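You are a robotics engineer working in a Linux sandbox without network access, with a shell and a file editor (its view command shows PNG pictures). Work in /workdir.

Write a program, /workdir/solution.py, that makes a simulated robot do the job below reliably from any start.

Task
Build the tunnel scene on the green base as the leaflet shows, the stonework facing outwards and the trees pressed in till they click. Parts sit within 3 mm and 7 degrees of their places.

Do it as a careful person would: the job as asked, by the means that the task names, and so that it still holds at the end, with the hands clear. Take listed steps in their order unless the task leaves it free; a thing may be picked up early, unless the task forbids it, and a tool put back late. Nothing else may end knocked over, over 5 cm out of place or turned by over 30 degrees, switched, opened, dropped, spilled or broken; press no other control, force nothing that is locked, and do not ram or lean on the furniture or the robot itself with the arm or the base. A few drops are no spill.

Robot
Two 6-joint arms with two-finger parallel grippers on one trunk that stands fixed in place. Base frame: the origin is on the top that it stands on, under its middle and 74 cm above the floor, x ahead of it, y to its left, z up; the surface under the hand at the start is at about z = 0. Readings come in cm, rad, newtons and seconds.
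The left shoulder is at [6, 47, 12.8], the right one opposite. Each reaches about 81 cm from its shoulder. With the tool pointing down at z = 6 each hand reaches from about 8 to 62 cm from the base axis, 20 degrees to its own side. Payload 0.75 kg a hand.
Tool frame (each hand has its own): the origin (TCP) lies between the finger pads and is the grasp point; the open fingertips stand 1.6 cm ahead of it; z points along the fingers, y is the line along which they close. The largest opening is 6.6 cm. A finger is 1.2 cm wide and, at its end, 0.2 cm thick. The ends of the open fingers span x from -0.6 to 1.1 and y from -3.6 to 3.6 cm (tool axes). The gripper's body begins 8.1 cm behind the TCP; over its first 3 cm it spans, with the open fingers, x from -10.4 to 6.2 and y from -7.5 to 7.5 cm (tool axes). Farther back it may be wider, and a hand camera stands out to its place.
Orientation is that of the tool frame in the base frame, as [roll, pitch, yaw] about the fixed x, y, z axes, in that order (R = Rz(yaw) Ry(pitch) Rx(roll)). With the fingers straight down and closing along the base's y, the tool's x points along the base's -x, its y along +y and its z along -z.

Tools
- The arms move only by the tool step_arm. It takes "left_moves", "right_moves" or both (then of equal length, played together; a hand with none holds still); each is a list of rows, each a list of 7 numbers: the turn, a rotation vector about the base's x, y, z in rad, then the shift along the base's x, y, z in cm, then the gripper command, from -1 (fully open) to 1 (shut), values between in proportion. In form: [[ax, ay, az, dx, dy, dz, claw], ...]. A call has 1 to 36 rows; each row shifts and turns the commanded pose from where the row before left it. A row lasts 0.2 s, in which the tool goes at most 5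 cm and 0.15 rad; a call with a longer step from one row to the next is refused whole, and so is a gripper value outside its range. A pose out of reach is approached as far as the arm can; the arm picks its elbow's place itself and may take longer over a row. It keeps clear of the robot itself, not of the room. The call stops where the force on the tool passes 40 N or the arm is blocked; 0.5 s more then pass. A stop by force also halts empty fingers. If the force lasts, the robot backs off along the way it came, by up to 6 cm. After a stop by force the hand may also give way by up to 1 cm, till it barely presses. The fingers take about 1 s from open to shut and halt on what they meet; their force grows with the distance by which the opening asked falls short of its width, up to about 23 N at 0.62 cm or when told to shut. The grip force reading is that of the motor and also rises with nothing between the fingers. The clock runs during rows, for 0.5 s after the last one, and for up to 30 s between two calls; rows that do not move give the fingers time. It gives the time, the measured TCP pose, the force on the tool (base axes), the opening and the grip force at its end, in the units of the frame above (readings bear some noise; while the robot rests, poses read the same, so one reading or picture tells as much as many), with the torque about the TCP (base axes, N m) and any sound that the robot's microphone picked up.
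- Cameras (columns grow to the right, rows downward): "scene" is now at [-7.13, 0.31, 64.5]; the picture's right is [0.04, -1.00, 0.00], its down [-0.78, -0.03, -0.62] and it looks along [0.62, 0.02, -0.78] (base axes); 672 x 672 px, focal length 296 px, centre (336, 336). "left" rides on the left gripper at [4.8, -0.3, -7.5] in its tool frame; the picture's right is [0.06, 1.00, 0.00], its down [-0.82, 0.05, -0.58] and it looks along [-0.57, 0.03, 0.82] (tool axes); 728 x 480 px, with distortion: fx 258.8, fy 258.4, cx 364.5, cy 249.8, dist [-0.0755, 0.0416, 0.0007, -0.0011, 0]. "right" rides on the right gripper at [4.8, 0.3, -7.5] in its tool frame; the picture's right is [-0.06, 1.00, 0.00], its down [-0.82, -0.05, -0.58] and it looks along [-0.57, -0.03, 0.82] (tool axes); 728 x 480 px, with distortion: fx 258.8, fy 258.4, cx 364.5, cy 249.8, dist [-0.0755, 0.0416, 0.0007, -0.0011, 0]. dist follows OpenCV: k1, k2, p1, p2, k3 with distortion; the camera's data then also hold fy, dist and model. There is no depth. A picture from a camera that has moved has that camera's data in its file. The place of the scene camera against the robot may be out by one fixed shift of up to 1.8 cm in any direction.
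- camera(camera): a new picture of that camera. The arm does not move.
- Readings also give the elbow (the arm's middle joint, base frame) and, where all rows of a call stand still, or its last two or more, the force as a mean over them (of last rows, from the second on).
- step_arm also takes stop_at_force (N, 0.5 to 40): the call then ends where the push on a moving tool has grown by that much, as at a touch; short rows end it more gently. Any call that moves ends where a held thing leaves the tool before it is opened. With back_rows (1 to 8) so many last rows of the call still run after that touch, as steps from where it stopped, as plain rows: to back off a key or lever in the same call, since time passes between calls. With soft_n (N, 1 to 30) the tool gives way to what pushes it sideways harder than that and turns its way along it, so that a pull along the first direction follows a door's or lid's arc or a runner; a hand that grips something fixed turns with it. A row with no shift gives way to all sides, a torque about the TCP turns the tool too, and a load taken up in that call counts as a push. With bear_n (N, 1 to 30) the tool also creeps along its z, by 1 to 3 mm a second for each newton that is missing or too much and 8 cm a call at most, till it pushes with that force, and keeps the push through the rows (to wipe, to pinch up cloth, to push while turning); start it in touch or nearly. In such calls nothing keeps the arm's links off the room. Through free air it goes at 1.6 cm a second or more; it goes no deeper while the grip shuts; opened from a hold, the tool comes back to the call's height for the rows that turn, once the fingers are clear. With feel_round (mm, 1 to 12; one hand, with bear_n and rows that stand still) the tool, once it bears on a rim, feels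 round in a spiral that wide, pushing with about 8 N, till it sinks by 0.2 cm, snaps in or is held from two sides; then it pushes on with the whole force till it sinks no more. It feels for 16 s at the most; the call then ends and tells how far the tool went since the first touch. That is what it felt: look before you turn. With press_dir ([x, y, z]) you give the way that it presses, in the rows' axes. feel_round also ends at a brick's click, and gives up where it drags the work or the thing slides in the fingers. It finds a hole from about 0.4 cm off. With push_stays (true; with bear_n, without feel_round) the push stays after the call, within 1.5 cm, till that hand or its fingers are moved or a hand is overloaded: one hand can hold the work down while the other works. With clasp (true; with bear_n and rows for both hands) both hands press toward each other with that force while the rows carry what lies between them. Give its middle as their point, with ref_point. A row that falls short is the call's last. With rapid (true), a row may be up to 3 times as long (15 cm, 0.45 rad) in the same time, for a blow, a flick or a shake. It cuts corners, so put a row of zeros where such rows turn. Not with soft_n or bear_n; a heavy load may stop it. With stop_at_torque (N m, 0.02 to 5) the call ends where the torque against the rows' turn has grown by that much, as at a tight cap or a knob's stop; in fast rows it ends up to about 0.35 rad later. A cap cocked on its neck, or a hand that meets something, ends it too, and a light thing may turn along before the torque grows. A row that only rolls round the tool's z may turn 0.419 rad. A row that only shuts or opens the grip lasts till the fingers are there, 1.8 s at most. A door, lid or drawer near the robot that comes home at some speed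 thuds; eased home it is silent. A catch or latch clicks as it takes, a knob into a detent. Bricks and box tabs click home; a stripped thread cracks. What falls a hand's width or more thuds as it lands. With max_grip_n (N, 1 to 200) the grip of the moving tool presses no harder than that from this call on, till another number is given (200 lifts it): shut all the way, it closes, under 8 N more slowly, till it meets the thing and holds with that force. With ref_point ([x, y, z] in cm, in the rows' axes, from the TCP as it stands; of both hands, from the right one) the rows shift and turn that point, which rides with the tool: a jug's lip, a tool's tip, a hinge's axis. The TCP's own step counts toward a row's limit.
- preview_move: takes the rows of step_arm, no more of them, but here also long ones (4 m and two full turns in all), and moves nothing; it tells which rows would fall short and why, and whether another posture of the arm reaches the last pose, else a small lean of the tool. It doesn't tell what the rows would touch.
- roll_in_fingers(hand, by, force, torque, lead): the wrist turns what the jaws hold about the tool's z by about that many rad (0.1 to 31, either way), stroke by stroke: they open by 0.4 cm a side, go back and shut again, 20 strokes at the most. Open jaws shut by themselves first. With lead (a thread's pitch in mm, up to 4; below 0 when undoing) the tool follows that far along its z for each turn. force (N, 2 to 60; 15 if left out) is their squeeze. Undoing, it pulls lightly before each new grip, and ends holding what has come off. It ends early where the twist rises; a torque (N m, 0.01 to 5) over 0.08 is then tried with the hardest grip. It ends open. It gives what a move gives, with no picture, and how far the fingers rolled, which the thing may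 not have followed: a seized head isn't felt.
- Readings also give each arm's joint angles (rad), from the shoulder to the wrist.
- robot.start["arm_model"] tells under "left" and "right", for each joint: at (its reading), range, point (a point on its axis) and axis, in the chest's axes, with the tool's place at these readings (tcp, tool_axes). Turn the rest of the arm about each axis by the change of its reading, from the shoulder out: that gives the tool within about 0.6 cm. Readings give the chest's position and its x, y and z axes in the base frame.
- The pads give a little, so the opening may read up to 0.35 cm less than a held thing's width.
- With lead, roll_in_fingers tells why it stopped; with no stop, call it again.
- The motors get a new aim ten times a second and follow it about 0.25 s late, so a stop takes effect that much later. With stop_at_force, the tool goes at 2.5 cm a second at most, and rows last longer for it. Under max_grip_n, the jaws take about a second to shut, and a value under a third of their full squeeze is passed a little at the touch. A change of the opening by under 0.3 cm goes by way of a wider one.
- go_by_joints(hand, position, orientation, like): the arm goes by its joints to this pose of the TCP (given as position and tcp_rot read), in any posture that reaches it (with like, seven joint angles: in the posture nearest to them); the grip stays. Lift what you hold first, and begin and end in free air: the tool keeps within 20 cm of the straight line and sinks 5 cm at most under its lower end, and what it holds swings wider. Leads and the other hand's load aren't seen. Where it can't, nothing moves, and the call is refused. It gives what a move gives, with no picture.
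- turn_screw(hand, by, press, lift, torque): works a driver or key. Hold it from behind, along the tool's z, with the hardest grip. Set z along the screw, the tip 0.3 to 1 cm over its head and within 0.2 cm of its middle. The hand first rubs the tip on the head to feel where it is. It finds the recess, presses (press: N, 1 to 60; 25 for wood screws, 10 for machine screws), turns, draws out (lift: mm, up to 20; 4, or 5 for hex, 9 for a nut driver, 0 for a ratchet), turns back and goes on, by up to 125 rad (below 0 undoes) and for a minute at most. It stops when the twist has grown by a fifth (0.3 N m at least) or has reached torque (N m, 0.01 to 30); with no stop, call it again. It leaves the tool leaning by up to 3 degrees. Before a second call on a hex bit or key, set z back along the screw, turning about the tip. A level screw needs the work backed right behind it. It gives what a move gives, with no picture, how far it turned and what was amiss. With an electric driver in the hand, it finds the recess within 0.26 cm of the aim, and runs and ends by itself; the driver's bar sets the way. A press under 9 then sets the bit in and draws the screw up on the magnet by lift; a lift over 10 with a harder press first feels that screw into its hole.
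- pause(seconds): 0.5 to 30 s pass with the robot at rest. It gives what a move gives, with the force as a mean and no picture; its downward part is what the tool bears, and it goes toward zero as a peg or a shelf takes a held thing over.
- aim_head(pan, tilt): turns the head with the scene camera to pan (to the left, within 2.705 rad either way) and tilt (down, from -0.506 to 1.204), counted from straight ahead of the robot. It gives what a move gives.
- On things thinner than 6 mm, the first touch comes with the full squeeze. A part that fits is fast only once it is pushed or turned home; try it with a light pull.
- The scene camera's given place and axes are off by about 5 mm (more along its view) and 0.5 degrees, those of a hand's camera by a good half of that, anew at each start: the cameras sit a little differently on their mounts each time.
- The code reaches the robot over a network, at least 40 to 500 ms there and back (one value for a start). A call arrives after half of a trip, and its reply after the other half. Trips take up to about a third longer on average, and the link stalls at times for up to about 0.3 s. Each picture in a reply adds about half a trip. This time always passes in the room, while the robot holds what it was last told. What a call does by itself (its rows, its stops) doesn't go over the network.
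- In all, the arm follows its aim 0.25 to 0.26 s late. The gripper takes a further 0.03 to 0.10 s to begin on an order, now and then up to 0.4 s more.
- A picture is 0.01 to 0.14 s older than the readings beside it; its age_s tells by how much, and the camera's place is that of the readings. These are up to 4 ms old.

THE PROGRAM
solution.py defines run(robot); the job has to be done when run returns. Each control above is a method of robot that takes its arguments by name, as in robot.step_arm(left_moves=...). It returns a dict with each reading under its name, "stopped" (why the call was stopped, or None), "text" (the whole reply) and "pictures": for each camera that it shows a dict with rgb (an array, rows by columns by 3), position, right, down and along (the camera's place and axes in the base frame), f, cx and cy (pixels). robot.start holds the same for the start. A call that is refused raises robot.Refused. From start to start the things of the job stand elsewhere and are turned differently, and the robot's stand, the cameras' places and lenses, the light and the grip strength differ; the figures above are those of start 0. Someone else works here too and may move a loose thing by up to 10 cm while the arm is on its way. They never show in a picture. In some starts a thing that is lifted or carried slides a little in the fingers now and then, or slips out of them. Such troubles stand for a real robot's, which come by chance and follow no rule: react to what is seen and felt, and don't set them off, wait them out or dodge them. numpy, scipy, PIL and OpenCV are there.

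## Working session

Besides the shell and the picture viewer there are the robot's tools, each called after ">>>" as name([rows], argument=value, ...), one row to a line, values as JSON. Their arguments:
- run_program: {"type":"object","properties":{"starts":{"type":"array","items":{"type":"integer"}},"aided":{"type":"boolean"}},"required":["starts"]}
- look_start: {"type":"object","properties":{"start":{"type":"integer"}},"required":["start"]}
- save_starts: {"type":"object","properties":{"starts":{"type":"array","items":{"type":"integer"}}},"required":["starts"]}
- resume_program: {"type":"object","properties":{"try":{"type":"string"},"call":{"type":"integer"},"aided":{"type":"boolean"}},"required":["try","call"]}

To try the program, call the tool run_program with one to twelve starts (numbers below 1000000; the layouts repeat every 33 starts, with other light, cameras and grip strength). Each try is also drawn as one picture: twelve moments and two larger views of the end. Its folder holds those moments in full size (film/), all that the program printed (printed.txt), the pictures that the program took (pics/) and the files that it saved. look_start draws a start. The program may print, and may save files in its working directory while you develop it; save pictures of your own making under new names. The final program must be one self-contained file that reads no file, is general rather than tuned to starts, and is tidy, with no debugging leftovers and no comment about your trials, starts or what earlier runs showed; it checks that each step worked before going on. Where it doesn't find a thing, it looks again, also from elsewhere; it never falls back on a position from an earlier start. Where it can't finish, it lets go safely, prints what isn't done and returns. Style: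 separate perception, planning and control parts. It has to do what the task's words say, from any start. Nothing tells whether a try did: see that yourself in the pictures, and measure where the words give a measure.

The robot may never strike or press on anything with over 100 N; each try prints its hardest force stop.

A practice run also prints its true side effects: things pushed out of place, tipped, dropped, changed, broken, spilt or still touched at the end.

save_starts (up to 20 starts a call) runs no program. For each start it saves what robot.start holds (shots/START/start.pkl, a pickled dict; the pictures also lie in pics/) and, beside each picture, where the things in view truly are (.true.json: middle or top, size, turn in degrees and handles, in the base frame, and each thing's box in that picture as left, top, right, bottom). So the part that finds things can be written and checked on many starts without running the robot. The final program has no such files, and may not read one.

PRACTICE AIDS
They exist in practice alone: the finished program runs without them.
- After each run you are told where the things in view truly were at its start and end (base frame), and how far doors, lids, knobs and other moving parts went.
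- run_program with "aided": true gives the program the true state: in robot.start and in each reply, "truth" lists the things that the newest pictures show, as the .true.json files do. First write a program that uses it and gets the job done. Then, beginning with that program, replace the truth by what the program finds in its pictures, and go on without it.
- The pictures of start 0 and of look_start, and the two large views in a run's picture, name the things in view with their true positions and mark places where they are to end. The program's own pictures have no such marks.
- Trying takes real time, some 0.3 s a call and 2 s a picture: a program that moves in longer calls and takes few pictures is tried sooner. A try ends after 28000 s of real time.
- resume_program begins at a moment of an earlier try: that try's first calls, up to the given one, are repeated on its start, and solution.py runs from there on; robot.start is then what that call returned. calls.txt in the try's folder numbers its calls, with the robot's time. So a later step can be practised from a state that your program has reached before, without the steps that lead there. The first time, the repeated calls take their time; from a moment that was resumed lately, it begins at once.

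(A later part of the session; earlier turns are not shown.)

```bash
cd /workdir && cat src/h_job.py
```

```text
# ======================================================================================
# Control: the job
# ======================================================================================

class Scout:
    """Takes the pictures that keep the belief about the world true."""

    SWEEP = [(0, 8, 0), (0, -12, 0)] + [(x * side, y, -2) for x, y in ((22, 8), (20, -14), (42, 10), (18, -32), (45, -10))
                                        for side in SIDES]

    def __init__(self, link, pilot):
        self.link, self.pilot, self.planner, self.world = link, pilot, pilot.planner, pilot.world
        self.eyes, self.calibrated, self.sought = Eyes(self.world), False, set()

    def look(self, camera):
        return self.eyes.place(self.link.picture(camera))

    def look_around(self, hand, place, count, distances=(16, 26), side=np.zeros(3)):
        """Pictures of a place from so many different directions, by choice on a given side of it."""
        pictures = []

        def dislike(toward):
            seen = sum(np.maximum(toward @ unit(picture.eye - place), 0) ** 4 for picture in pictures)
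            return 8 * (toward[..., 2] - 0.72) ** 2 + 4 * seen - 5 * toward @ side

        for _ in range(count):
            if self.pilot.travel(hand, (q for q, _ in self.planner.viewpoints(hand, place, distances, dislike))):
                pictures.append(self.look(hand))
        return pictures

    def visit(self, place, count, distances=(16, 26), side=np.zeros(3)):
        """Pictures of a place by the nearer hand, or by the other if that one finds no way."""
        for hand in sorted(HANDS, key=lambda hand: length(place - self.world.calibration.footing(hand)[:3, 3])):
            self.pilot.go_home(other(hand))
            if pictures := self.look_around(hand, place, count, distances, side):
                return pictures
        return []

    def calibrate(self):
        self.world.leaflet = spot_leaflet(self.look("scene"))
        for hand, side in zip(HANDS, SIDES):
            self.look_around(hand, -4 * side * X, 2, (22, 28))
            self.look_around(hand, -4 * side * X, 3, (16, 24))
            self.pilot.go_home(hand)
        self.calibrated = True

    def take_stock(self, needed):
        """Checks that the loose parts are still there, and looks for missing ones.

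        The whole table is searched if the needed kind is missing, or anything that hasn't been sought before.
        """
        world = self.world
        for hand in HANDS:
            self.pilot.go_home(hand)
        overview = self.look("scene")
        for part in world.loose_parts():
            if self.eyes.has_vanished(part, overview):
                world.lose(part)
        world.uncharted = True
        try:
            self._follow_up(overview, overview)
            for place in np.array(world.leads + self.SWEEP, float):
                if needed in world.missing() or set(world.missing()) - self.sought:
                    for picture in self.visit(place, 1, (26, 34)):
                        self._follow_up(picture, overview)
            world.leads, self.sought = [], set(world.missing())
        finally:
            world.uncharted = False

    def inspect(self):
        """Measures the seated parts from both ends of the tunnel, and those that seem amiss from closer by."""
        world, base = self.world, self.world.calibration.base()
        pictures = [picture for hand, side in zip(HANDS, SIDES) for picture in
                    self.look_around(hand, apply(base, (-4 * side, 0, 2)), 1, (18, 24), base[:3, :3] @ (-0.7 * side, -0.7, 0))]
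        sightings = {part: self.eyes.measure(part, pictures) for part in world.parts if part.seat is not None}
        for part, sighting in sightings.items():
            if sighting and not (sighting.present and sits_at(part.kind, sighting.pose, world.pose_of(part))):
                part.pose, part.seat = world.pose_of(part), None
                self.examine(part)

    def examine(self, part):
        """Measures a loose part on the base anew, from the side that faces away from the hill."""
        place = apply(part.pose, part.kind.shape.middle)
        side = unit((place - self.world.calibration.base()[:3, 3]) * (3, 1, 0))
        sighting = self.eyes.measure(part, self.visit(place, 2, (14, 24), side))
        if sighting and sighting.present:
            part.pose = sighting.pose
        elif sighting:
            self.world.lose(part)

    def _follow_up(self, picture, overview):
        """Looks closely at each place at which a picture hints at a missing part."""
        world, visited = self.world, []
        while world.missing() and len(visited) < 8 + len(world.parts):
            spots = [spot for spot in strange_spots(picture, world.solids(), world.missing())
                     if all(length(spot - seen) > 3 for seen in visited)]
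            if not spots:
                break
            visited.append(spots[0])
            self.eyes.discover(self.visit(spots[0], 2) + [overview], spots[0])


class Builder:
    """Carries one part from where it is to a station."""

    def __init__(self, link, scout):
        self.link, self.scout, self.pilot, self.planner = link, scout, scout.pilot, scout.planner
        self.world, self.eyes, self.arms = scout.world, scout.eyes, link.arms
        self.station = self.planned_base = None

    def pick_up(self, hold):
        hand, part, grasp, arm = hold.hand, hold.part, hold.grasp, self.arms[hold.hand]
        back, pad = pose(-grasp.lead * Z), (PAD_X, 0, FINGERTIP)
        self.pilot.go_home(other(hand))
        arm.set_grip(gape(grasp.grip))
        self.pilot.travel_to(hand, part.pose @ grasp.pose @ back)
        planned = part.pose
        self._measure_at_rest(part, [hand])
        if displacement(part.kind, part.pose, planned) > 0.6:
            raise Setback(f"the {part.kind.name} has shifted")
        goal = self.planner.off_the_ground(part.pose @ grasp.pose, gape(grasp.grip))
        self.pilot.trim(hand, goal @ back @ pose(0.6 * Z), pad, height_slack=0.3)
        self.pilot.glide(hand, goal, touching=True)
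        self.pilot.trim(hand, goal, pad)
        with suppress(Setback):
            arm.set_grip(0)
        if not fits(grasp.grip, arm.opening):
            self.let_go(hold)
            self.world.lose(part)
            raise Setback(f"the fingers didn't close on the {part.kind.name} as they should")
        miss = gap(inverse(part.pose @ grasp.pose) @ self.world.tool(hand), ORIGIN)
        hold.grasp = replace(grasp, pose=grasp.pose @ nudged(ORIGIN, miss * (1, 0, 1, 0, 1, 0)))
        self.world.hold = hold
        self.pilot.glide(hand, *shifted(self.world.tool(hand), self.planner.way_up(part)), touching=True)

    def let_go(self, hold):
        """Opens the fingers a crack, so that the part settles between them, then wider, and draws them back."""
        self.pilot.relax(hold.hand)
        hold.part.pose, self.world.hold = self.world.pose_of(hold.part), None
        self.arms[hold.hand].set_grip(self.arms[hold.hand].opening + 0.4)
        self.arms[hold.hand].set_grip(gape(hold.grasp.grip))
        self.pilot.glide(hold.hand, self.world.tool(hold.hand) @ pose(-hold.grasp.lead * Z))

    def note_loss(self):
        """Counts the held part as missing if the fingers have shut past it."""
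        hold = self.world.hold
        if hold and not fits(hold.grasp.grip, self.arms[hold.hand].opening):
            self.arms[hold.hand].set_grip(0)
            if self.arms[hold.hand].opening < SHUT:
                self.world.lose(hold.part)

    def check_hold(self):
        """Measures how the part lies in the fingers; gives how far that is from the former belief."""
        hold = self.world.hold
        if self.arms[hold.hand].opening < SHUT:
            raise Setback(f"the {hold.part.kind.name} has left the fingers")
        believed, sighting = self.world.pose_of(hold.part), self.eyes.measure(hold.part, [*map(self.scout.look, HANDS)])
        if not (sighting and sighting.present):
            raise Setback(f"the {hold.part.kind.name} can't be made out in the hand")
        hold.grasp = replace(hold.grasp, pose=inverse(sighting.pose) @ self.world.tool(hold.hand))
        return displacement(hold.part.kind, sighting.pose, believed)

    def put_down(self, station):
        """Takes the held part to a station, lets go of it there and measures where it has come to rest."""
        hold, self.station, self.planned_base = self.world.hold, station, self.world.calibration.base()
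        self.pilot.go_home(other(hold.hand))
        self.pilot.travel_to(hold.hand, self._tool_at(station.way_in[0]))
        self.pilot.travel(other(hold.hand), self.planner.watch_posts(hold, station))
        if self.check_hold() > 0.8:
            raise Setback(f"the {hold.part.kind.name} has slipped in the fingers")
        if displacement(hold.part.kind, self._target(), station.pose) > 1:
            raise Setback("the base has been moved")
        above = self.world.tool(hold.hand)
        try:
            self._insert(hold)
        except Setback:
            self.pilot.glide(hold.hand, shifted(self.world.tool(hold.hand), TAB * Z), above, touching=True)
            raise
        self.let_go(hold)
        self.world.calibration.loosen_base(0.03)
        self._measure_at_rest(hold.part, HANDS)

    def abandon(self):
        """Lowers the held part by touch, at a free place if there is a way to one, and lets go."""
        hold, carry = self.world.hold, self.planner.carry_aside(self.world.hold.part)
        self.pilot.go_home(other(hold.hand))
        if carry:
            over = shifted(carry[1].pose, 3 * Z) @ hold.grasp.pose
            self.pilot.travel(hold.hand, [self.world.calibration.readings(hold.hand, over)])
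        tool, corners = self.world.tool(hold.hand), apply(self.world.pose_of(hold.part), hold.part.kind.shape.corners)
        self.pilot.lower(hold.hand, tool, shifted(tool, (TABLE_TOP - corners[:, 2].min()) * Z))
        self.let_go(hold)
        self.world.lose(hold.part)

    def straighten(self, part, upright):
        """Pushes a leaning portal upright with the tips of the shut fingers."""
        push = self.planner.righting_push(part, upright)
        if not push:
            raise Setback(f"there is no room to push the {part.kind.name} upright")
        hand, (above, beside, end) = push
        self.pilot.go_home(other(hand))
        self.arms[hand].set_grip(0)
        self.pilot.travel_to(hand, above)
        self.scout.look(hand)
        self.pilot.trim(hand, beside, (PAD_X, 0, FINGERTIP), height_slack=0.3)
        self.pilot.glide(hand, end, touching=True, pace=CREEP)
        part.pose = upright
        self.pilot.glide(hand, beside, above)
        self.pilot.go_home(hand)
        self.scout.examine(part)

    def _target(self):
        """The pose of the present station; one on the base goes along when that is pushed."""
        shift = ORIGIN if self.station.seat is None else self.world.calibration.base() @ inverse(self.planned_base)
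        return shift @ self.station.pose

    def _tool_at(self, offset):
        return shifted(self._target(), offset) @ self.world.hold.grasp.pose

    def _foot(self):
        """The held part's origin in the tool frame."""
        return inverse(self.world.hold.grasp.pose)[:3, 3]

    def _insert(self, hold):
        """Lines a part up over each narrow place of its way in, lowers it through and presses it home."""
        hand, kind, pilot, way_in, clicks = hold.hand, hold.part.kind, self.pilot, self.station.way_in, self.link.clicks
        pilot.trim(hand, self._tool_at(way_in[0]), self._foot(), height_slack=0.5)
        for above, gate in zip(way_in, way_in[1:]):
            arc, joints = pilot.shoulder_arc(hand, self._foot())
            hover = gate - CHAMFER * Z + (pilot.HOVER + CHAMFER) * arc
            if pilot.lower(hand, self._tool_at(above), self._tool_at(hover)) > 0.35 or self.check_hold() > 0.4:
                raise Setback(f"the {kind.name} has met something on its way in")
            pilot.trim(hand, self._tool_at(hover), self._foot(), height_slack=0.2)
            self.arms[hand].follow([self.arms[hand].q - (pilot.HOVER + 0.55) * joints], SLOW / 2, touching=True)
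        if kind.clicks and self.station.seat is not None:
            self._press_till_click(hold, clicks)
        else:
            self._press_home(hold)

    def _sink(self, hand):
        """Presses the held part lightly into its station, wiggling it where it sticks in the funnel."""
        height, stuck, stalls = gap(self.world.tool(hand), self._tool_at(0))[2], False, 0
        while stalls < 3:
            self.pilot.press(hand, self._tool_at(0), self._foot(), 3.5, radius=0.25 * stuck)
            self.world.calibration.loosen_base(0.1 * stuck)
            before, height = height, gap(self.world.tool(hand), self._tool_at(0))[2]
            if height < 0.1 or not self.station.way_in[-1][2]:
                return
            stuck = before - height < 0.12
            stalls += stuck

    def _press_home(self, hold):
        kind = hold.part.kind
        slack = 0.4 if self.station.seat is None else kind.depth / 2 + 0.03
        for _ in range(2):
            self._sink(hold.hand)
            self.check_hold()
            now, target = self.world.pose_of(hold.part), self._target()
            rise = (apply(now, kind.shape.corners) - apply(target, kind.shape.corners))[:, 2].max()
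            if rise < slack and displacement(kind, now, target) < 0.55:
                return
            if displacement(kind, now, target) > 0.9:
                break
        raise Setback(f"the {kind.name} hasn't gone in")

    def _press_till_click(self, hold, clicks):
        hand = hold.hand
        if self.link.clicks == clicks:
            self._sink(hand)
        for force in (7, 12, 18):
            if self.link.clicks == clicks and self.check_hold() < 0.4:
                if displacement(hold.part.kind, self.world.pose_of(hold.part), self._target()) < 0.5:
                    self.pilot.press(hand, self._tool_at(0), self._foot(), force)
                    self.pilot.relax(hand)
        if self.link.clicks == clicks:
            raise Setback(f"the {hold.part.kind.name} hasn't clicked")
        self.world.clicked.append(self.station.seat)

    def _measure_at_rest(self, part, cameras):
        sighting = self.eyes.measure(part, [*map(self.scout.look, cameras)])
        if not (sighting and sighting.present):
            self.world.lose(part)
            raise Setback(f"the {part.kind.name} is not where it should be")
        part.pose = sighting.pose


def find_stand(link):
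    """The rough pose of the robot in the world, or None if the base is nowhere to be seen."""
    for hand, arm in link.arms.items():
        with suppress(Setback):
            arm.follow([HOME[hand]], FAST)
    for pan, tilt in ((0, 1.0), (0.4, 0.9), (-0.4, 0.9)):
        link.robot.aim_head(pan=pan, tilt=tilt)
        base, likeness = spot_base(link.picture("scene"), flat_pose(34, 0, -TABLE_TOP, -90 * DEG), 22, 30 * DEG)
        if likeness > 0.35:
            return inverse(base)
    return None


class Job:
    """Works through the leaflet's steps. After each action or setback it decides afresh from what it knows."""

    ACTIONS_PER_STEP = 24
    SETBACKS_PER_HOLD = 5

    def __init__(self, link, stand):
        self.world = World(Calibration(stand), link.arms)
        self.planner = Planner(self.world)
        self.pilot = Pilot(self.world, self.planner)
        self.scout = Scout(link, self.pilot)
        self.builder = Builder(link, self.scout)
        self.inspected, self.setbacks = True, Counter()

    def run(self):
        world, actions = self.world, Counter()
        while (world.open_steps() or not self.inspected) and max(actions.values(), default=0) < self.ACTIONS_PER_STEP:
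            actions[len(world.open_steps())] += 1
            self._attempt(self._advance)
        for _ in range(3):
            self._attempt(self._withdraw)
        for kind, seat in world.open_steps():
            print(f"Not done: the {kind.name} at ({seat[0, 3]:.1f}, {seat[1, 3]:.1f}) cm from the middle of the base")

    def _attempt(self, action):
        try:
            action()
        except Setback as setback:
            print("Setback:", setback)
            self.setbacks[self.world.hold] += 1
            self.world.calibration.loosen_base(0.1)

    def _advance(self):
        world = self.world
        self.builder.note_loss()
        kind, seat = (world.open_steps() or [(None, None)])[0]
        if not self.scout.calibrated:
            self.scout.calibrate()
        elif world.hold and self.setbacks[world.hold] >= self.SETBACKS_PER_HOLD:
            self.builder.abandon()
        elif world.hold:
            self._carry(kind, seat)
        elif not self.inspected and (kind is None or seat is kind.seats[0]):
            self.scout.inspect()
            self._note_seated()
            self.inspected = True
        else:
            self._fill(kind, seat)

    def _fill(self, kind, seat):
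        upright = self.world.calibration.base() @ seat
        leaning = [part for part in self.world.loose_parts(kind) if leans_at(kind, part.pose, upright)]
        if leaning:
            self.builder.straighten(leaning[0], upright)
            self._note_seated()
        else:
            self.scout.take_stock(kind)
            if not self._note_seated():
                self._carry(kind, seat)

    def _carry(self, kind, seat):
        carry = self.planner.next_carry(kind, seat)
        if not carry:
            for part in self.world.loose_parts(kind) * (not self.world.hold):
                self.world.lose(part)
            raise Setback(f"no way is found to bring a {kind.name} to its seat")
        hold, station = carry
        place = hold.part.pose
        try:
            if not self.world.hold:
                self.builder.pick_up(hold)
            place = station.pose
            self.builder.put_down(station)
        except Setback:
            self.planner.failures.append((hold.hand, place @ hold.grasp.pose))
            raise
        if station.seat is seat and not self._note_seated():
            self.scout.examine(hold.part)
            self._note_seated()

    def _note_seated(self):
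        """Ticks off the next steps for which a part has been seen in the seat; tells whether there were any."""
        world, ticked = self.world, False
        for kind, seat in world.open_steps():
            parts = [part for part in world.loose_parts(kind) if sits_at(kind, part.pose, world.calibration.base() @ seat)]
            if not parts or kind.clicks and not any(seat is clicked for clicked in world.clicked):
                break
            parts[0].seat, self.inspected, ticked = seat, False, True
        return ticked

    def _withdraw(self):
        self.builder.note_loss()
        if self.world.hold:
            self.builder.abandon()
        for hand in HANDS:
            self.pilot.go_home(hand)


def run(robot):
    link = Link(robot)
    stand = find_stand(link)
    if stand is None:
        print("Not done: the base is nowhere to be seen, so nothing is built.")
    else:
        Job(link, stand).run()
```

```bash
cd /workdir && cat src/g_control.py
```

```text
# ======================================================================================
# Control: moving the soft arms
# ======================================================================================

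FAST, LADEN, SLOW, CREEP = 4.5, 3.0, 1.2, 0.15  # paces, in cm a row


class Setback(Exception):
    """A step has not gone as planned; the job looks again and plans anew."""


class Link:
    """The connection to the robot, with its newest readings and the number of clicks that it has heard."""

    def __init__(self, robot):
        self.robot, self.readings, self.clicks = robot, robot.start, 0
        self.arms = {hand: Arm(self, hand) for hand in HANDS}

    def step(self, hand, rows):
        try:
            self.readings = self.robot.step_arm(**{hand + "_moves": rows})
        except self.robot.Refused as refusal:
            raise Setback(f"a move was refused: {refusal}") from refusal
        self.clicks += any(sound in str(self.readings.get("heard")) for sound in ("snap", "click"))
        if self.readings["stopped"]:
            for arm in self.arms.values():
                arm.forget_command()
            raise Setback(self.readings["stopped"])

    def picture(self, name):
        picture = Picture(name, self.robot.camera(camera=name)["pictures"][name])
        if name in HANDS:
            self.arms[name].note_camera_place(picture.reported)
        return picture


class Arm:
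    """One arm. Its motors' aims are set so as to make up for gravity and for friction in the joints.

    Rows only shift the commanded pose, which can't be read, so the belief about it is corrected after free moves.
    """

    FRICTION = np.array([0.0050, 0.0105, 0.0080, 0.0030, 0.0035, 0.0050])
    SOFTNESS = np.array([0, 3.8, 4.5, 36, 22, 33]) * 1e-5  # rad for each N cm
    ROWS_PER_CALL = 36

    def __init__(self, link, hand):
        self.link, self.hand = link, hand
        self.claw, self.reading_errors = -1.0, []
        self.command, self.free_moves = tool_pose(self.q + self.sag(self.q)), 0

    def forget_command(self):
        """After a call that was cut short, the commanded pose is about where the tool is."""
        self.command, self.free_moves = tool_pose(self.q), 0

    def _reading(self):
        position, angles = (self.link.readings[self.hand + key] for key in ("_position", "_tcp_rot"))
        return pose(position, Rotation.from_euler("xyz", angles).as_matrix())

    def note_camera_place(self, reported):
        """The reading of the tool is off by a fixed shift from what the camera's reported place implies."""
        self.reading_errors.append(gap(self._reading(), reported @ inverse(CAMERA_MOUNT[self.hand]))[:3])

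    @property
    def q(self):
        error = np.mean(self.reading_errors or [0], axis=0)
        return joint_angles(inverse(SHOULDER[self.hand]) @ shifted(self._reading(), -error))

    @property
    def opening(self):
        return self.link.readings[self.hand + "_opening"]

    @staticmethod
    def sag(q):
        """How far each motor has to aim past a joint angle to hold it against gravity."""
        upper, fore, tool = (T[..., :3, :] for T in link_poses(q))
        hand = tool[..., 2] - 0.1 * tool[..., 0]
        levers = [np.vecdot(v, np.cross(upper[..., 1], Z)) for v in (fore[..., 3] / FOREARM, fore[..., 2], hand)]
        twists = [np.vecdot(np.cross(Z, hand), axis) for axis in (fore[..., 2], fore[..., 1], tool[..., 2])]
        return -1e-3 * np.stack([0 * levers[0], 18.5 * levers[0] + 8.3 * levers[1] + 1.6 * levers[2],
                                 10.1 * levers[1] + 0.8 * levers[2],
                                 10.9 * twists[0], 6.7 * twists[1], 9.8 * twists[2]], -1)

    def give(self, force):
        """How far the joints give way when the tool presses straight down with some force."""
        heights = tool_pose(self.q + 1e-5 * np.eye(7, 6, -1))[:, 2, 3]
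        return force * self.SOFTNESS * (heights[1:] - heights[0]) * 1e5

    def _send(self, poses):
        """Leads the commanded pose through the given ones, a row each unless the step is too long for that."""
        aims = [self.command]
        for T in poses:
            aims.extend(between(aims[-1], T, int(stride(gap(T, aims[-1])) / 4.9) + 1))
        for first in range(0, len(aims) - 1, self.ROWS_PER_CALL):
            batch = np.array(aims[first:first + self.ROWS_PER_CALL + 1])
            steps = gap(batch[1:], batch[:-1]).tolist()
            self.link.step(self.hand, [[*step[3:], *step[:3], self.claw] for step in steps])
            self.command = batch[-1]
            if stride(gap(self.command, tool_pose(self.q + self.sag(self.q)))) > 4:
                self.forget_command()
                raise Setback(f"the {self.hand} arm hasn't got to where it was sent")

    def follow(self, path, pace, touching=False):
        """Goes through a list of joint readings and comes to rest with no joint about to slip."""
        path = densified(np.vstack([self.q, path]), 0.02)
        rows_gone = np.cumsum([0, *stride(gap(tool_pose(path[1:]), tool_pose(path[:-1]))) / pace + 1e-9])
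        count = 1 if rows_gone[-1] < 0.4 else int(rows_gone[-1] + 2.5)
        speeds = np.minimum(1, np.minimum(0.5 * np.arange(1, count + 1), 0.35 * np.arange(count, 0, -1)))
        marks = np.cumsum(speeds) / speeds.sum() * rows_gone[-1]
        wanted = np.column_stack([np.interp(marks, rows_gone, joint) for joint in path.T])
        lean, aims = np.zeros(6), []
        for before, q in zip([path[0], *wanted], wanted):
            lean = np.clip(lean + (q - before) / 0.0006, -1, 1)
            aims.append(q + self.sag(q) + lean * self.FRICTION)
        rest = path[-1] + self.sag(path[-1])
        self._send(tool_pose(np.array(aims + [aims[-1]] * 2 + [rest])))
        moved = np.ptp(path, axis=0) > 0.02
        if moved.any() and not touching:
            self.free_moves += 1
            error = np.clip(self.q - path[-1], -0.03, 0.03) * moved
            self.command = tool_pose(rest + error / min(self.free_moves, 5))

        self.claw = float(np.clip(1 - 2 * opening / WIDE_OPEN, -1, 1))
        self._send([self.command] * 2)


def stride(steps):
    """The size of steps in cm, with a turn counted like the shift that takes as long."""
    return np.maximum(length(steps[..., :3]), 33 * length(steps[..., 3:]))


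class Pilot:
    """Moves the hands to poses in the world."""

    HOVER = 0.45  # the height over a narrow place at which a part is lined up
    LIGHT_PUSH = 0.7  # aiming so far past what stops the tool presses it with some 5 N

    def __init__(self, world, planner):
        self.world, self.planner, self.arms, self.calibration = world, planner, world.arms, world.calibration

    def travel(self, hand, postures):
        """Goes to the first of the postures to which there is a way; tells whether there was one."""
        for q in islice(postures, 8):
            path = self.planner.route(hand, q)
            if path is not None:
                self.arms[hand].follow(path, LADEN if self.world.load(hand) else FAST)
                return True
        return False

    def travel_to(self, hand, T):
        if not self.travel(hand, [self.calibration.readings(hand, T)]):
            raise Setback(f"there is no free way for the {hand} hand")

    def go_home(self, hand):
        """Takes an empty hand out of the way and opens it."""
        if abs(self.arms[hand].q - HOME[hand]).max() > 0.05 and not self.travel(hand, [HOME[hand]]):
            self.arms[hand].follow(self.planner.way_out(hand), SLOW, touching=True)
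        if self.arms[hand].claw > -1:
            self.arms[hand].set_grip(WIDE_OPEN)

    def glide(self, hand, *goals, touching=False, pace=SLOW):
        """Takes the tool slowly along straight lines."""
        corners = [self.world.tool(hand), *goals]
        path = self.calibration.readings(hand, np.concatenate([between(A, B, 6) for A, B in zip(corners, goals)]), 0.45)
        if not within_limits(path, margin=-0.06).all() or abs(np.diff([self.arms[hand].q, *path], axis=0)).max() > 0.4:
            raise Setback(f"the {hand} arm is at the end of its reach")
        self.arms[hand].follow(path, pace, touching)

    def trim(self, hand, goal, point, height_slack=0.15):
        """Brings a point of the tool frame closely to where it is at the goal pose.

        The three big joints move in jerks, so small misses are taken out by a slight lean of the wrist.
        """
        slack = np.array([0.025, 0.025, height_slack / 2, 0.012, 0.012, 0.004])
        if stride(gap(goal, self.world.tool(hand))) > 1.0:
            self.glide(hand, goal)
        for attempt in range(7):
            q = self.arms[hand].q
            poses = self.calibration.tool(hand, q + 1e-5 * np.eye(7, 6, -1)) @ pose(point)
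            miss, J = gap(goal @ pose(point), poses[0]) / slack, (gap(poses[1:], poses[0]) / slack).T * 1e5
            if abs(miss).max() < 2.0 + 0.3 * attempt:
                return
            options = []
            for big in product((0, 1), repeat=3):
                step = np.linalg.lstsq(np.vstack([J * (*big, 1, 1, 1), 10 * np.eye(6)]), [*miss, *[0] * 6])[0]
                options.append((length(J @ step - miss) ** 2 + (1 + 0.5 * attempt) * sum(big), step))
            step = min(options, key=lambda option: option[0])[1]
            self.arms[hand].follow([q + step / max(abs(step).max() / 0.08, 1)], SLOW, touching=True)

    def lower(self, hand, start, end):
        """Lowers the tool along a line in short steps, so that it only presses lightly on what may stop it.

        Gives the height over the end that is left.
        """
        line, stalls = gap(start, end), 0
        height = gap(self.world.tool(hand), end)[2]
        while height > 0.15 and stalls < 2:
            step = min(height, self.LIGHT_PUSH)
            aside = line[:3] * (1, 1, 0) * np.clip((height - step) / line[2], 0, 1)
            self.glide(hand, shifted(end, aside + (height - step) * Z), touching=True)
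            before, height = height, gap(self.world.tool(hand), end)[2]
            stalls += before - height < 0.3 * step
        return height

    def press(self, hand, goal, point, force, radius=0.0):
        """Presses down toward a goal with some newtons, while a point of the tool frame circles and twists over it."""
        phases = np.linspace(0, 4 * np.pi, 25 if radius else 1)
        sizes = radius * np.minimum(1, np.minimum(phases, phases[::-1]) / 1.5)
        steps = np.outer(sizes * np.cos(phases), (1, 0, 0, 0, 0, 0)) + np.outer(sizes * np.sin(phases), (0, 1, 0, 0, 0, 0.04))
        steps[:, 2] = gap(self.world.tool(hand), goal)[2] - 0.15
        path = self.calibration.readings(hand, nudged(goal @ pose(point), steps) @ pose(-point))
        self.arms[hand].follow(path - self.arms[hand].give(force), 0.35, touching=True)

    def shoulder_arc(self, hand, point):
        """The shift of a point of the tool frame, and the turn of the joints, per cm that the shoulder alone lifts it."""
        joints = np.eye(6)[1]
        places = apply(self.calibration.tool(hand, self.arms[hand].q + np.outer([0, 1e-4], joints)), point)
        shift = (places[1] - places[0]) * 1e4
        return shift / shift[2], joints / shift[2]

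    def relax(self, hand):
        self.arms[hand].follow([self.arms[hand].q], SLOW, touching=True)
```

```bash
cd /workdir && cat src/f_planning.py
```

```text
# ======================================================================================
# Planning
# ======================================================================================

LIFT = 2.2  # a part is drawn up by this much before it is carried
PARKING_COST = 6.0
CEILING = pose((0, 0, 7.2 - TABLE_TOP))  # the table raised to above anything that may stand on it
HOME = {hand: joint_angles(inverse(SHOULDER[hand]) @ pose((27, 41 * side, 26), np.diag([-1.0, 1, -1])))
        for hand, side in zip(HANDS, SIDES)}


def other(hand):
    return HANDS[1 - HANDS.index(hand)]


def gape(grip):
    """The opening with which the fingers come to a grip and leave it."""
    return min(grip.width + 1.5, WIDE_OPEN)


def fits(grip, opening):
    """Whether shut fingers with this opening hold a part by a grip."""
    return max(grip.width - 0.6, SHUT) < opening < grip.width + 0.35


@dataclass(eq=False)
class Station:
    """A pose at which a part is taken up or put down."""
    pose: np.ndarray
    way_in: np.ndarray  # offsets in the world through which it passes; at the last one it first touches
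    cost: float = 0.0
    seat: np.ndarray = None  # set if it is a seat on the base
    goal: bool = False


@cache
def grasps_of(kind):
    """All ways to take a part: each of its grips from all directions in which the hand has room."""
    grasps = []
    for grip in kind.grips:
        ahead = X if grip.axis @ Z else -Z
        level = np.column_stack([np.cross(grip.axis, ahead), grip.axis, ahead])
        turns = spin(grip.axis, np.arange(48) * 7.5 * DEG)[:, None] @ level @ spin(Z, [0, np.pi])
        poses = pose(grip.point, turns.reshape(-1, 3, 3)) @ pose((-PAD_X, 0, grip.beyond - FINGERTIP))
        hand, part = hand_solids(poses, grip.width + 0.6)[:2] + hand_solids(poses, gape(grip)), [(kind.shape, ORIGIN)]
        for T in poses[(clearance(hand[:4], part, 0.1, 0) > 0.03) & (clearance(hand[4:], part, 0.6, 0.5) > 0.5)]:
            local = apply(inverse(T), kind.shape.probes)
            deepest = local[abs(local[:, 0] - PAD_X) < 1.0, 2].min()
            grasps.append(Grasp(grip, T, FINGERTIP - deepest + 1.2))
    return grasps


def tool_attitudes(count):
    """Random attitudes in which the tool points more or less down."""
    headings, rolls = spin(Z, RANDOM.uniform(0, 2 * np.pi, (2, count)))
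    return headings @ spin(Y, np.pi - RANDOM.uniform(0, 65 * DEG, count)) @ rolls


def posture_cost(q):
    """Grows as the arm nears its full stretch, where it moves coarsely."""
    cost = (0.72 / q[..., 2]) ** 4 + 0.08 * q[..., 5] ** 2 + 0.1 * q[..., 3] ** 2 + (0.35 / q[..., 4]) ** 4
    return np.where(within_limits(q, margin=0.08), cost, np.inf)


def cheapest_chain(costs, stations):
    """The cheapest carries (from, option, to) that lead from the first station to a goal.

    costs[station, option] is the cost of having a hand and grasp at a station.
    """
    arriving = np.array([station.cost for station in stations])
    to_go, levels = np.array([0 if station.goal else np.inf for station in stations]), []
    for _ in range(3):
        onward = costs + (to_go + arriving)[:, None]
        total = costs + onward.min(0)
        to_go = total.min(1)
        levels.append((to_go[0], total.argmin(1), onward.argmin(0)))
    count = min(range(3), key=lambda level: levels[level][0])
    if np.isinf(levels[count][0]):
        return np.inf, []
    chain, here = [], 0
    for _, option, there in levels[count::-1]:
        chain.append((here, option[here], there[option[here]]))
        here = chain[-1][2]
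    return levels[count][0], chain


class Planner:
    """Chooses grasps, places to put a part down for a new grasp, viewpoints and routes."""

    def __init__(self, world):
        self.world, self.calibration = world, world.calibration
        self.failures = []  # (hand, tool pose) at which taking up or putting down has gone wrong

    # ---- grasps and stations

    def next_carry(self, kind, seat):
        """The next carry that serves to fill a seat, as (hold, station), or None.

        If a part is held already, the carry begins with that hold. Parts that are in the way are put aside first.
        """
        world, goal = self.world, replace(self._seat_station(kind, seat), cost=0, goal=True)
        on_seat = self._parts_near(kind, goal.pose, 0.05)
        if world.hold:
            usable = world.hold.part.kind is kind and not on_seat
            return usable and self._carry_to(goal, [world.hold.part]) or self.carry_aside(world.hold.part)
        parts = [part for part in on_seat or world.loose_parts(kind) if part.kind is kind]
        carry = len(on_seat) < 2 and parts and self._carry_to(goal, parts)
        places = [goal.pose] + [part.pose for part in parts]
        for part in on_seat + [part for T in places for part in self._parts_near(kind, T, 4) if parts and part not in parts]:
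            carry = carry or self.carry_aside(part)
        return carry or None

    def carry_aside(self, part):
        """A carry of a part to any safe place, or None."""
        goals = [replace(station, goal=True) for station in self._parking(part, leaving=True) if station.seat is None]
        return self._best_carry(part, goals)[1]

    def _carry_to(self, goal, parts):
        plans = [self._best_carry(part, [goal]) for part in parts]
        if min(cost for cost, _ in plans) > PARKING_COST + 1:
            plans = [self._best_carry(part, [goal] + self._parking(part)) for part in parts]
        return min(plans, key=lambda plan: plan[0])[1]

    def _parts_near(self, kind, T, distance):
        """The loose parts that lie within some distance of a part at a given pose."""
        return [part for part in self.world.loose_parts() if part not in map(self.world.load, HANDS)
                and clearance([(kind.shape, T[None])], [(part.kind.shape, part.pose)], distance)[0] < distance]

    def way_up(self, part):
        """The offsets through which a part is lifted: straight out of any slot, then away from close neighbours."""
        ends = LIFT * Z + np.vstack([0 * X, 0.9 * spin(Z, np.arange(8) * np.pi / 4) @ X])
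        room = clearance([(part.kind.shape, shifted(part.pose, ends))], self.world.things(but=part), 0.8)
        return np.array([TAB * Z, ends[room.argmax()]])

    def _seat_station(self, kind, seat, yaw=0.0):
        T = self.calibration.base() @ seat
        return Station(T @ flat_pose(0, 0, 0, yaw), kind.way_in @ T[:3, :3].T, PARKING_COST, seat)

    def _parking(self, part, leaving=False):
        """Free places for a part in the rack, on the base and on flat ground, its own unless it is to leave that."""
        world, kind, held = self.world, part.kind, part if self.world.hold or not leaving else None
        stations = [Station(T, np.outer([2.6, TAB], Z), PARKING_COST + 1) for T in kind.perches if kind is not TRACK]
        alike = [plate for plate in PLATES if plate is kind or {plate, kind} == set(WALLS)]
        stations += [self._seat_station(plate, slot, yaw) for plate in alike for slot in plate.seats for yaw in (0, np.pi)]
        stations = [s for s in stations if clearance([(kind.shape, s.pose[None])], world.things(but=held), 0.1)[0] > 0.05]
        kept_free = [(due.shape, self.calibration.base() @ seat) for due, seat in world.open_steps()]
        return stations + self._flat_places(kind, world.solids(but=held) + kept_free)

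    def _flat_places(self, kind, solids):
        """For each way in which a part can lie, the best level and roomy places between the two arms."""
        cell, eye = 0.5, np.array([0, -10, 1000.0])
        points = grid(np.arange(-24, 24, cell), np.arange(-32, 11, cell), 0.0)
        reach, material = (a.reshape(points.shape[:2]) for a in cast(solids, eye, points.reshape(-1, 3) - eye))
        heights = np.float32((1 - reach) * eye[2])
        firm = np.where((material == MAT) | (material == GRASS) | (heights < TABLE_TOP + 0.05), heights, -9)
        far = np.max([length((points - self.calibration.footing(hand)[:3, 3])[..., :2]) for hand in HANDS], 0)
        crowding = np.minimum(cv2.dilate(heights, cv2.getStructuringElement(cv2.MORPH_ELLIPSE, (29, 29))) - heights, 8)

        def footprint(corners, margin):
            outline = cv2.convexHull(np.int32(np.round(corners[:, :2] / cell)) + 22)
            return widened(cv2.fillConvexPoly(np.zeros((45, 45), np.uint8), outline, 1), margin / cell).astype(np.uint8)

        stations = []
        for (rank, up), yaw in product(enumerate(kind.rests), np.arange(12) * 30 * DEG):
            lying = pose(rotation=turn(yaw * Z) @ swing(up, Z)) @ pose(-kind.shape.middle)
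            corners = apply(lying, kind.shape.corners)
            low = corners[:, 2].min()
            uneven = (cv2.dilate(heights, footprint(corners, 1.0), borderValue=99)
                      - cv2.erode(firm, footprint(corners[corners[:, 2] < low + 0.15], 0.5)))
            dislike = np.where(uneven < 0.05, far + crowding, np.inf)
            for _ in range(2):
                best = np.unravel_index(dislike.argmin(), dislike.shape)
                if np.isfinite(dislike[best]):
                    stations.append(Station(shifted(lying, points[best] + (heights[best] - low) * Z),
                                            np.outer([1.6, 0], Z), PARKING_COST + min(rank, 1)))
                dislike[length(points - points[best]) < 10] = np.inf
        return stations

    def _best_carry(self, part, stations):
        """The cost of the best chain of carries that takes a part to a goal among the stations, and its first carry.

        Reach is worked out for all grasps at all stations, room only for those that come into question.
        """
        hold, kind = self.world.hold, part.kind
        stations = [Station(part.pose, self.way_up(part)[::-1], np.inf), *stations]
        grasps = grasps_of(kind) * (not hold or len(stations) > 2) + ([hold.grasp] if hold else [])
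        twins = pose(rotation=spin(Z, np.arange(kind.symmetry) * 2 * np.pi / kind.symmetry))
        tools = twins[:, None] @ np.array([grasp.pose for grasp in grasps])
        costs = np.array([[self._reach_costs(hand, station, tools, grasps) for hand in HANDS]
                          for station in stations])
        checked = np.isinf(costs)
        if hold:
            costs[0], checked[0] = np.inf, True
            costs[0, HANDS.index(hold.hand), 0, -1] = 0
        while True:
            cost, chain = cheapest_chain(costs.min(2).reshape(len(stations), -1), stations)
            ends = [(a, b, *divmod(option, len(grasps))) for here, option, there in chain for a, b in ((there, here), (here, there))]
            unchecked = [(a, b, h) for a, b, h, g in ends if not checked[a, h, costs[a, h, :, g].argmin(), g]]
            if not unchecked:
                break
            a, b, h = unchecked[-1]
            through = np.where(checked[a, h], np.inf, costs[a, h] + np.minimum(costs[b, h].min(0), 50))
            batch = np.argsort(through, axis=None)[:min(40, np.isfinite(through).sum())]
            k, g = np.unravel_index(batch, through.shape)
            costs[a, h, k, g] += self._room_costs(HANDS[h], part, stations[a], tools[k, g], [grasps[i] for i in g])
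            checked[a, h, k, g] = True
        if not chain:
            return cost, None
        here, option, there = chain[0]
        h, g = divmod(option, len(grasps))
        first, last = (costs[end, h, :, g].argmin() for end in (here, there))
        return cost, (Hold(HANDS[h], part, replace(grasps[g], pose=tools[first, g])),
                      replace(stations[there], pose=stations[there].pose @ twins[last - first]))

    def _reach_costs(self, hand, station, tools, grasps):
        """What it costs to bring the tool to each of the poses at a station, with the ways in and out."""
        tools = station.pose @ tools
        tilts = np.arccos(np.clip(-tools[..., 2, 2], -1, 1))
        chosen = np.nonzero(tilts < 66 * DEG)
        T, leads = tools[chosen], np.array([grasp.lead for grasp in grasps])[chosen[1]]
        ways = [T, T @ pose(-leads[:, None] * Z), shifted(T, station.way_in[0])]
        costs = np.full(tilts.shape, np.inf)
        failed = sum(np.exp(-(((T - there)[:, :3] * (1.3, 1.3, 1.3, 0.3)) ** 2).sum((1, 2)))
                     for used, there in self.failures if used == hand)
        costs[chosen] = posture_cost(self.calibration.readings(hand, np.array(ways))).max(0) + 4 * np.maximum(failed - 1, 0) ** 2
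        return costs + (tilts / (35 * DEG)) ** 2 + np.array([grasp.grip.cost for grasp in grasps]) / 2

    def _room_costs(self, hand, part, station, tools, grasps):
        """What the nearness of other things adds to the cost of tool poses at a station."""
        world, tools = self.world, station.pose @ tools
        leads, gapes = np.array([(grasp.lead, gape(grasp.grip)) for grasp in grasps]).T
        ways = np.concatenate([tools @ pose(-share * leads[:, None] * Z) for share in (0, 0.5, 1)]
                              + [shifted(tools, station.way_in[0])])
        arm = world.arm(hand, self.calibration.readings(hand, ways), np.tile(gapes, 4)[:, None])
        fingers, body, things, costs = arm[:2], arm[2:4], world.things(but=part), np.zeros(len(tools))
        for links, solids, least, enough in ((fingers, things, 0.15, 0.9), (fingers, world.ground(), -0.3, 0.1),
                                             (fingers, world.fixtures(), 0.4, 2), (body, world.fixtures(), 2.3, 3.2),
                                             (body, things + world.ground(), 0.8, 2)):
            room = clearance(links, solids, enough, least).reshape(4, -1).min(0)
            costs += np.where(room > least, 4 * ((enough - room) / (enough - least)) ** 2, np.inf)
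        return costs

    def off_the_ground(self, tool, opening):
        """A tool pose, raised if the fingertips would touch the ground there."""
        room = clearance(hand_solids(tool[None], opening)[:2], self.world.ground(), 0.08)[0]
        return shifted(tool, (0.08 - room) * Z)

    def righting_push(self, part, upright):
        """A hand, and the poses through which its shut fingers come down beside a leaning portal and push it upright."""
        outward = upright[:3, 1] * np.sign(part.pose[:3, 2] @ upright[:3, 1])
        spot = apply(upright, max((grip.point for grip in part.kind.grips), key=lambda point: point[2]))
        turns = tool_attitudes(1500)
        turns = turns[turns[..., 2] @ outward < -0.36]
        tip_radii = abs(outward @ turns) @ (0.5, 0.18, 0)
        ends = pose(spot + np.outer(tip_radii + 0.25, outward), turns) @ pose((-PAD_X, 0, -FINGERTIP))
        ways = np.array([shifted(ends, 2 * outward + 3 * Z), shifted(ends, 2 * outward), ends])
        q = np.array([self.calibration.readings(hand, ways) for hand in HANDS])
        costs, solids = posture_cost(q).max(1) + 6 * turns[:, 2, 2], self.world.solids(but=part)
        for h, k in zip(*np.unravel_index(np.argsort(costs, axis=None)[:np.isfinite(costs).sum()], costs.shape)):
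            arm = self.world.arm(HANDS[h], q[h, :, k], 0)
            if clearance(arm[:2], solids, 0.5).min() > 0.4 and clearance(arm[2:4], solids, 1.5).min() > 1.4:
                return HANDS[h], ways[:, k]
        return None

    # ---- viewpoints

    def viewpoints(self, hand, target, distances, dislike, obstacles=()):
        """Postures with room around them from which a hand's camera faces a point, best first, with the camera's places.

        `dislike` gives a cost for each direction from the point to the camera.
        """
        count = 2500
        turns = tool_attitudes(count)
        toward = -(turns @ spin(Y, RANDOM.uniform(-52 * DEG, -14 * DEG, count)))[..., 2]
        spans = RANDOM.uniform(*distances, count)
        eyes = target + spans[:, None] * toward
        q = self.calibration.readings(hand, pose(eyes - turns @ CAMERA_MOUNT[hand][:3, 3], turns))
        costs = 0.3 * posture_cost(q) + 0.6 * abs(q - self.world.arms[hand].q).max(1) + spans / 6 + dislike(toward)
        best = np.argsort(costs)[:np.isfinite(costs).sum()]
        for first in range(0, len(best), 100):
            batch = best[first:first + 100]
            for k in batch[self.room(hand, q[batch], 2.5, 2.4, obstacles) > 2.4]:
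                yield q[k], eyes[k]

    def watch_posts(self, hold, station):
        """Postures from which the free hand sees a held part going into a station, best first."""
        shape, hand = hold.part.kind.shape, hold.hand
        tool = station.pose @ hold.grasp.pose
        tools = [self.world.tool(hand), shifted(tool, station.way_in[-1]), tool @ pose(-hold.grasp.lead * Z)]
        arms = [self.world.arm(hand, self.calibration.readings(hand, T)) for T in tools]
        low = shifted(station.pose, station.way_in[-1])
        points, solids = apply(low, shape.points[::3]), self.world.solids(but=hold.part) + arms[1]

        def dislike(toward):
            return 3 * (1 - abs(toward @ tool[:3, 1])) + 4 * (toward[..., 2] - 0.5) ** 2

        def worth(view):
            rays = points - view[1]
            reach, behind = cast(solids, view[1], rays)
            shown = np.minimum(reach, cast([(shape, low)], view[1], rays)[0]) > 0.99
            telling = np.mean(shown * np.where((behind == shape.material[::3]) | (behind == ROBOT), 0.3, 1))
            return np.log(telling + 1e-3) - 0.3 * dislike(unit(-rays.mean(0))) - np.log(length(rays.mean(0)))

        near = 9 + 1.3 * shape.radius
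        views = self.viewpoints(other(hand), apply(low, shape.middle) + station.way_in[0] / 3, (near, near + 14), dislike,
                                [solid for arm in arms for solid in arm[3::-1]])
        return [q for q, _ in sorted(islice(views, 40), key=worth, reverse=True)]

    # ---- routes

    def room(self, hand, q, enough, hopeless=-np.inf, obstacles=()):
        """For each posture, how far an arm and its load keep from everything else, up to `enough`."""
        world, hold = self.world, self.world.hold
        load, links = world.load(hand), world.arm(hand, q)[:4]
        if load:
            links.append((load.kind.shape, self.calibration.tool(hand, q) @ inverse(hold.grasp.pose)))
        solids = [*obstacles, *world.arm(other(hand)), *world.solids(but=load)] + [(TABLE, CEILING)] * world.uncharted
        return clearance(links[::-1], solids, enough, hopeless)

    def route(self, hand, goal):
        """Postures that lead an arm to a goal: up, across and down, as high as is needed. None if there is no way."""
        ends = np.array([self.world.arms[hand].q, goal])
        tools = self.calibration.tool(hand, ends)
        heights, best = tools[:, 2, 3], (-np.inf, None)
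        for rise, by_home in ((0, 0), (3, 0), (6, 0), (10, 0), (15, 0), (6, 1), (15, 1)):
            tops = np.maximum(min(heights.min() + rise + 0.4 * np.ptp(heights), 28), heights)
            up, down = (self.calibration.readings(hand, shifted(T, np.outer(np.linspace(0, top - T[2, 3], 4), Z)), min(q[2], 0.55))
                        for T, top, q in zip(tools, tops, ends))
            path = densified(np.vstack([up, *[HOME[hand]] * by_home, down[::-1]]), 0.05)
            room = self.room(hand, path, 2.2)
            gone = np.cumsum([0, *length(np.diff(tool_pose(path)[:, :3, 3], axis=0))])
            needed = np.minimum(np.minimum(room[0] + 0.2 * np.maximum(gone - 3, 0),
                                           room[-1] + 0.2 * np.maximum(gone[-1] - gone - 3, 0)), 2.2)
            spare = (room - needed).min() if within_limits(path, margin=-0.04).all() else -np.inf
            if spare > -0.15:
                return path
            if spare > best[0] + 0.05 and (room > np.minimum(needed - 0.15, 0.4 * needed)).all():
                best = spare, path
        return best[1]

    def way_out(self, hand):
        """Postures that lead straight up and then home, for an arm that has no free route."""
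        q, T = self.world.arms[hand].q, self.world.tool(hand)
        rises = np.outer(np.linspace(0, max(20 - T[2, 3], 0), 5), Z)
        up = self.calibration.readings(hand, shifted(T, rises), min(q[2], 0.55))
        return [*up[within_limits(up, margin=-0.04)], HOME[hand]]


def densified(path, step):
    """A path of postures with more put in between, so that no joint turns by more than `step` at once."""
    return np.vstack([np.linspace(a, b, int(abs(b - a).max() / step) + 1, endpoint=False)
                      for a, b in zip(path, path[1:])] + [path[-1:]])
```

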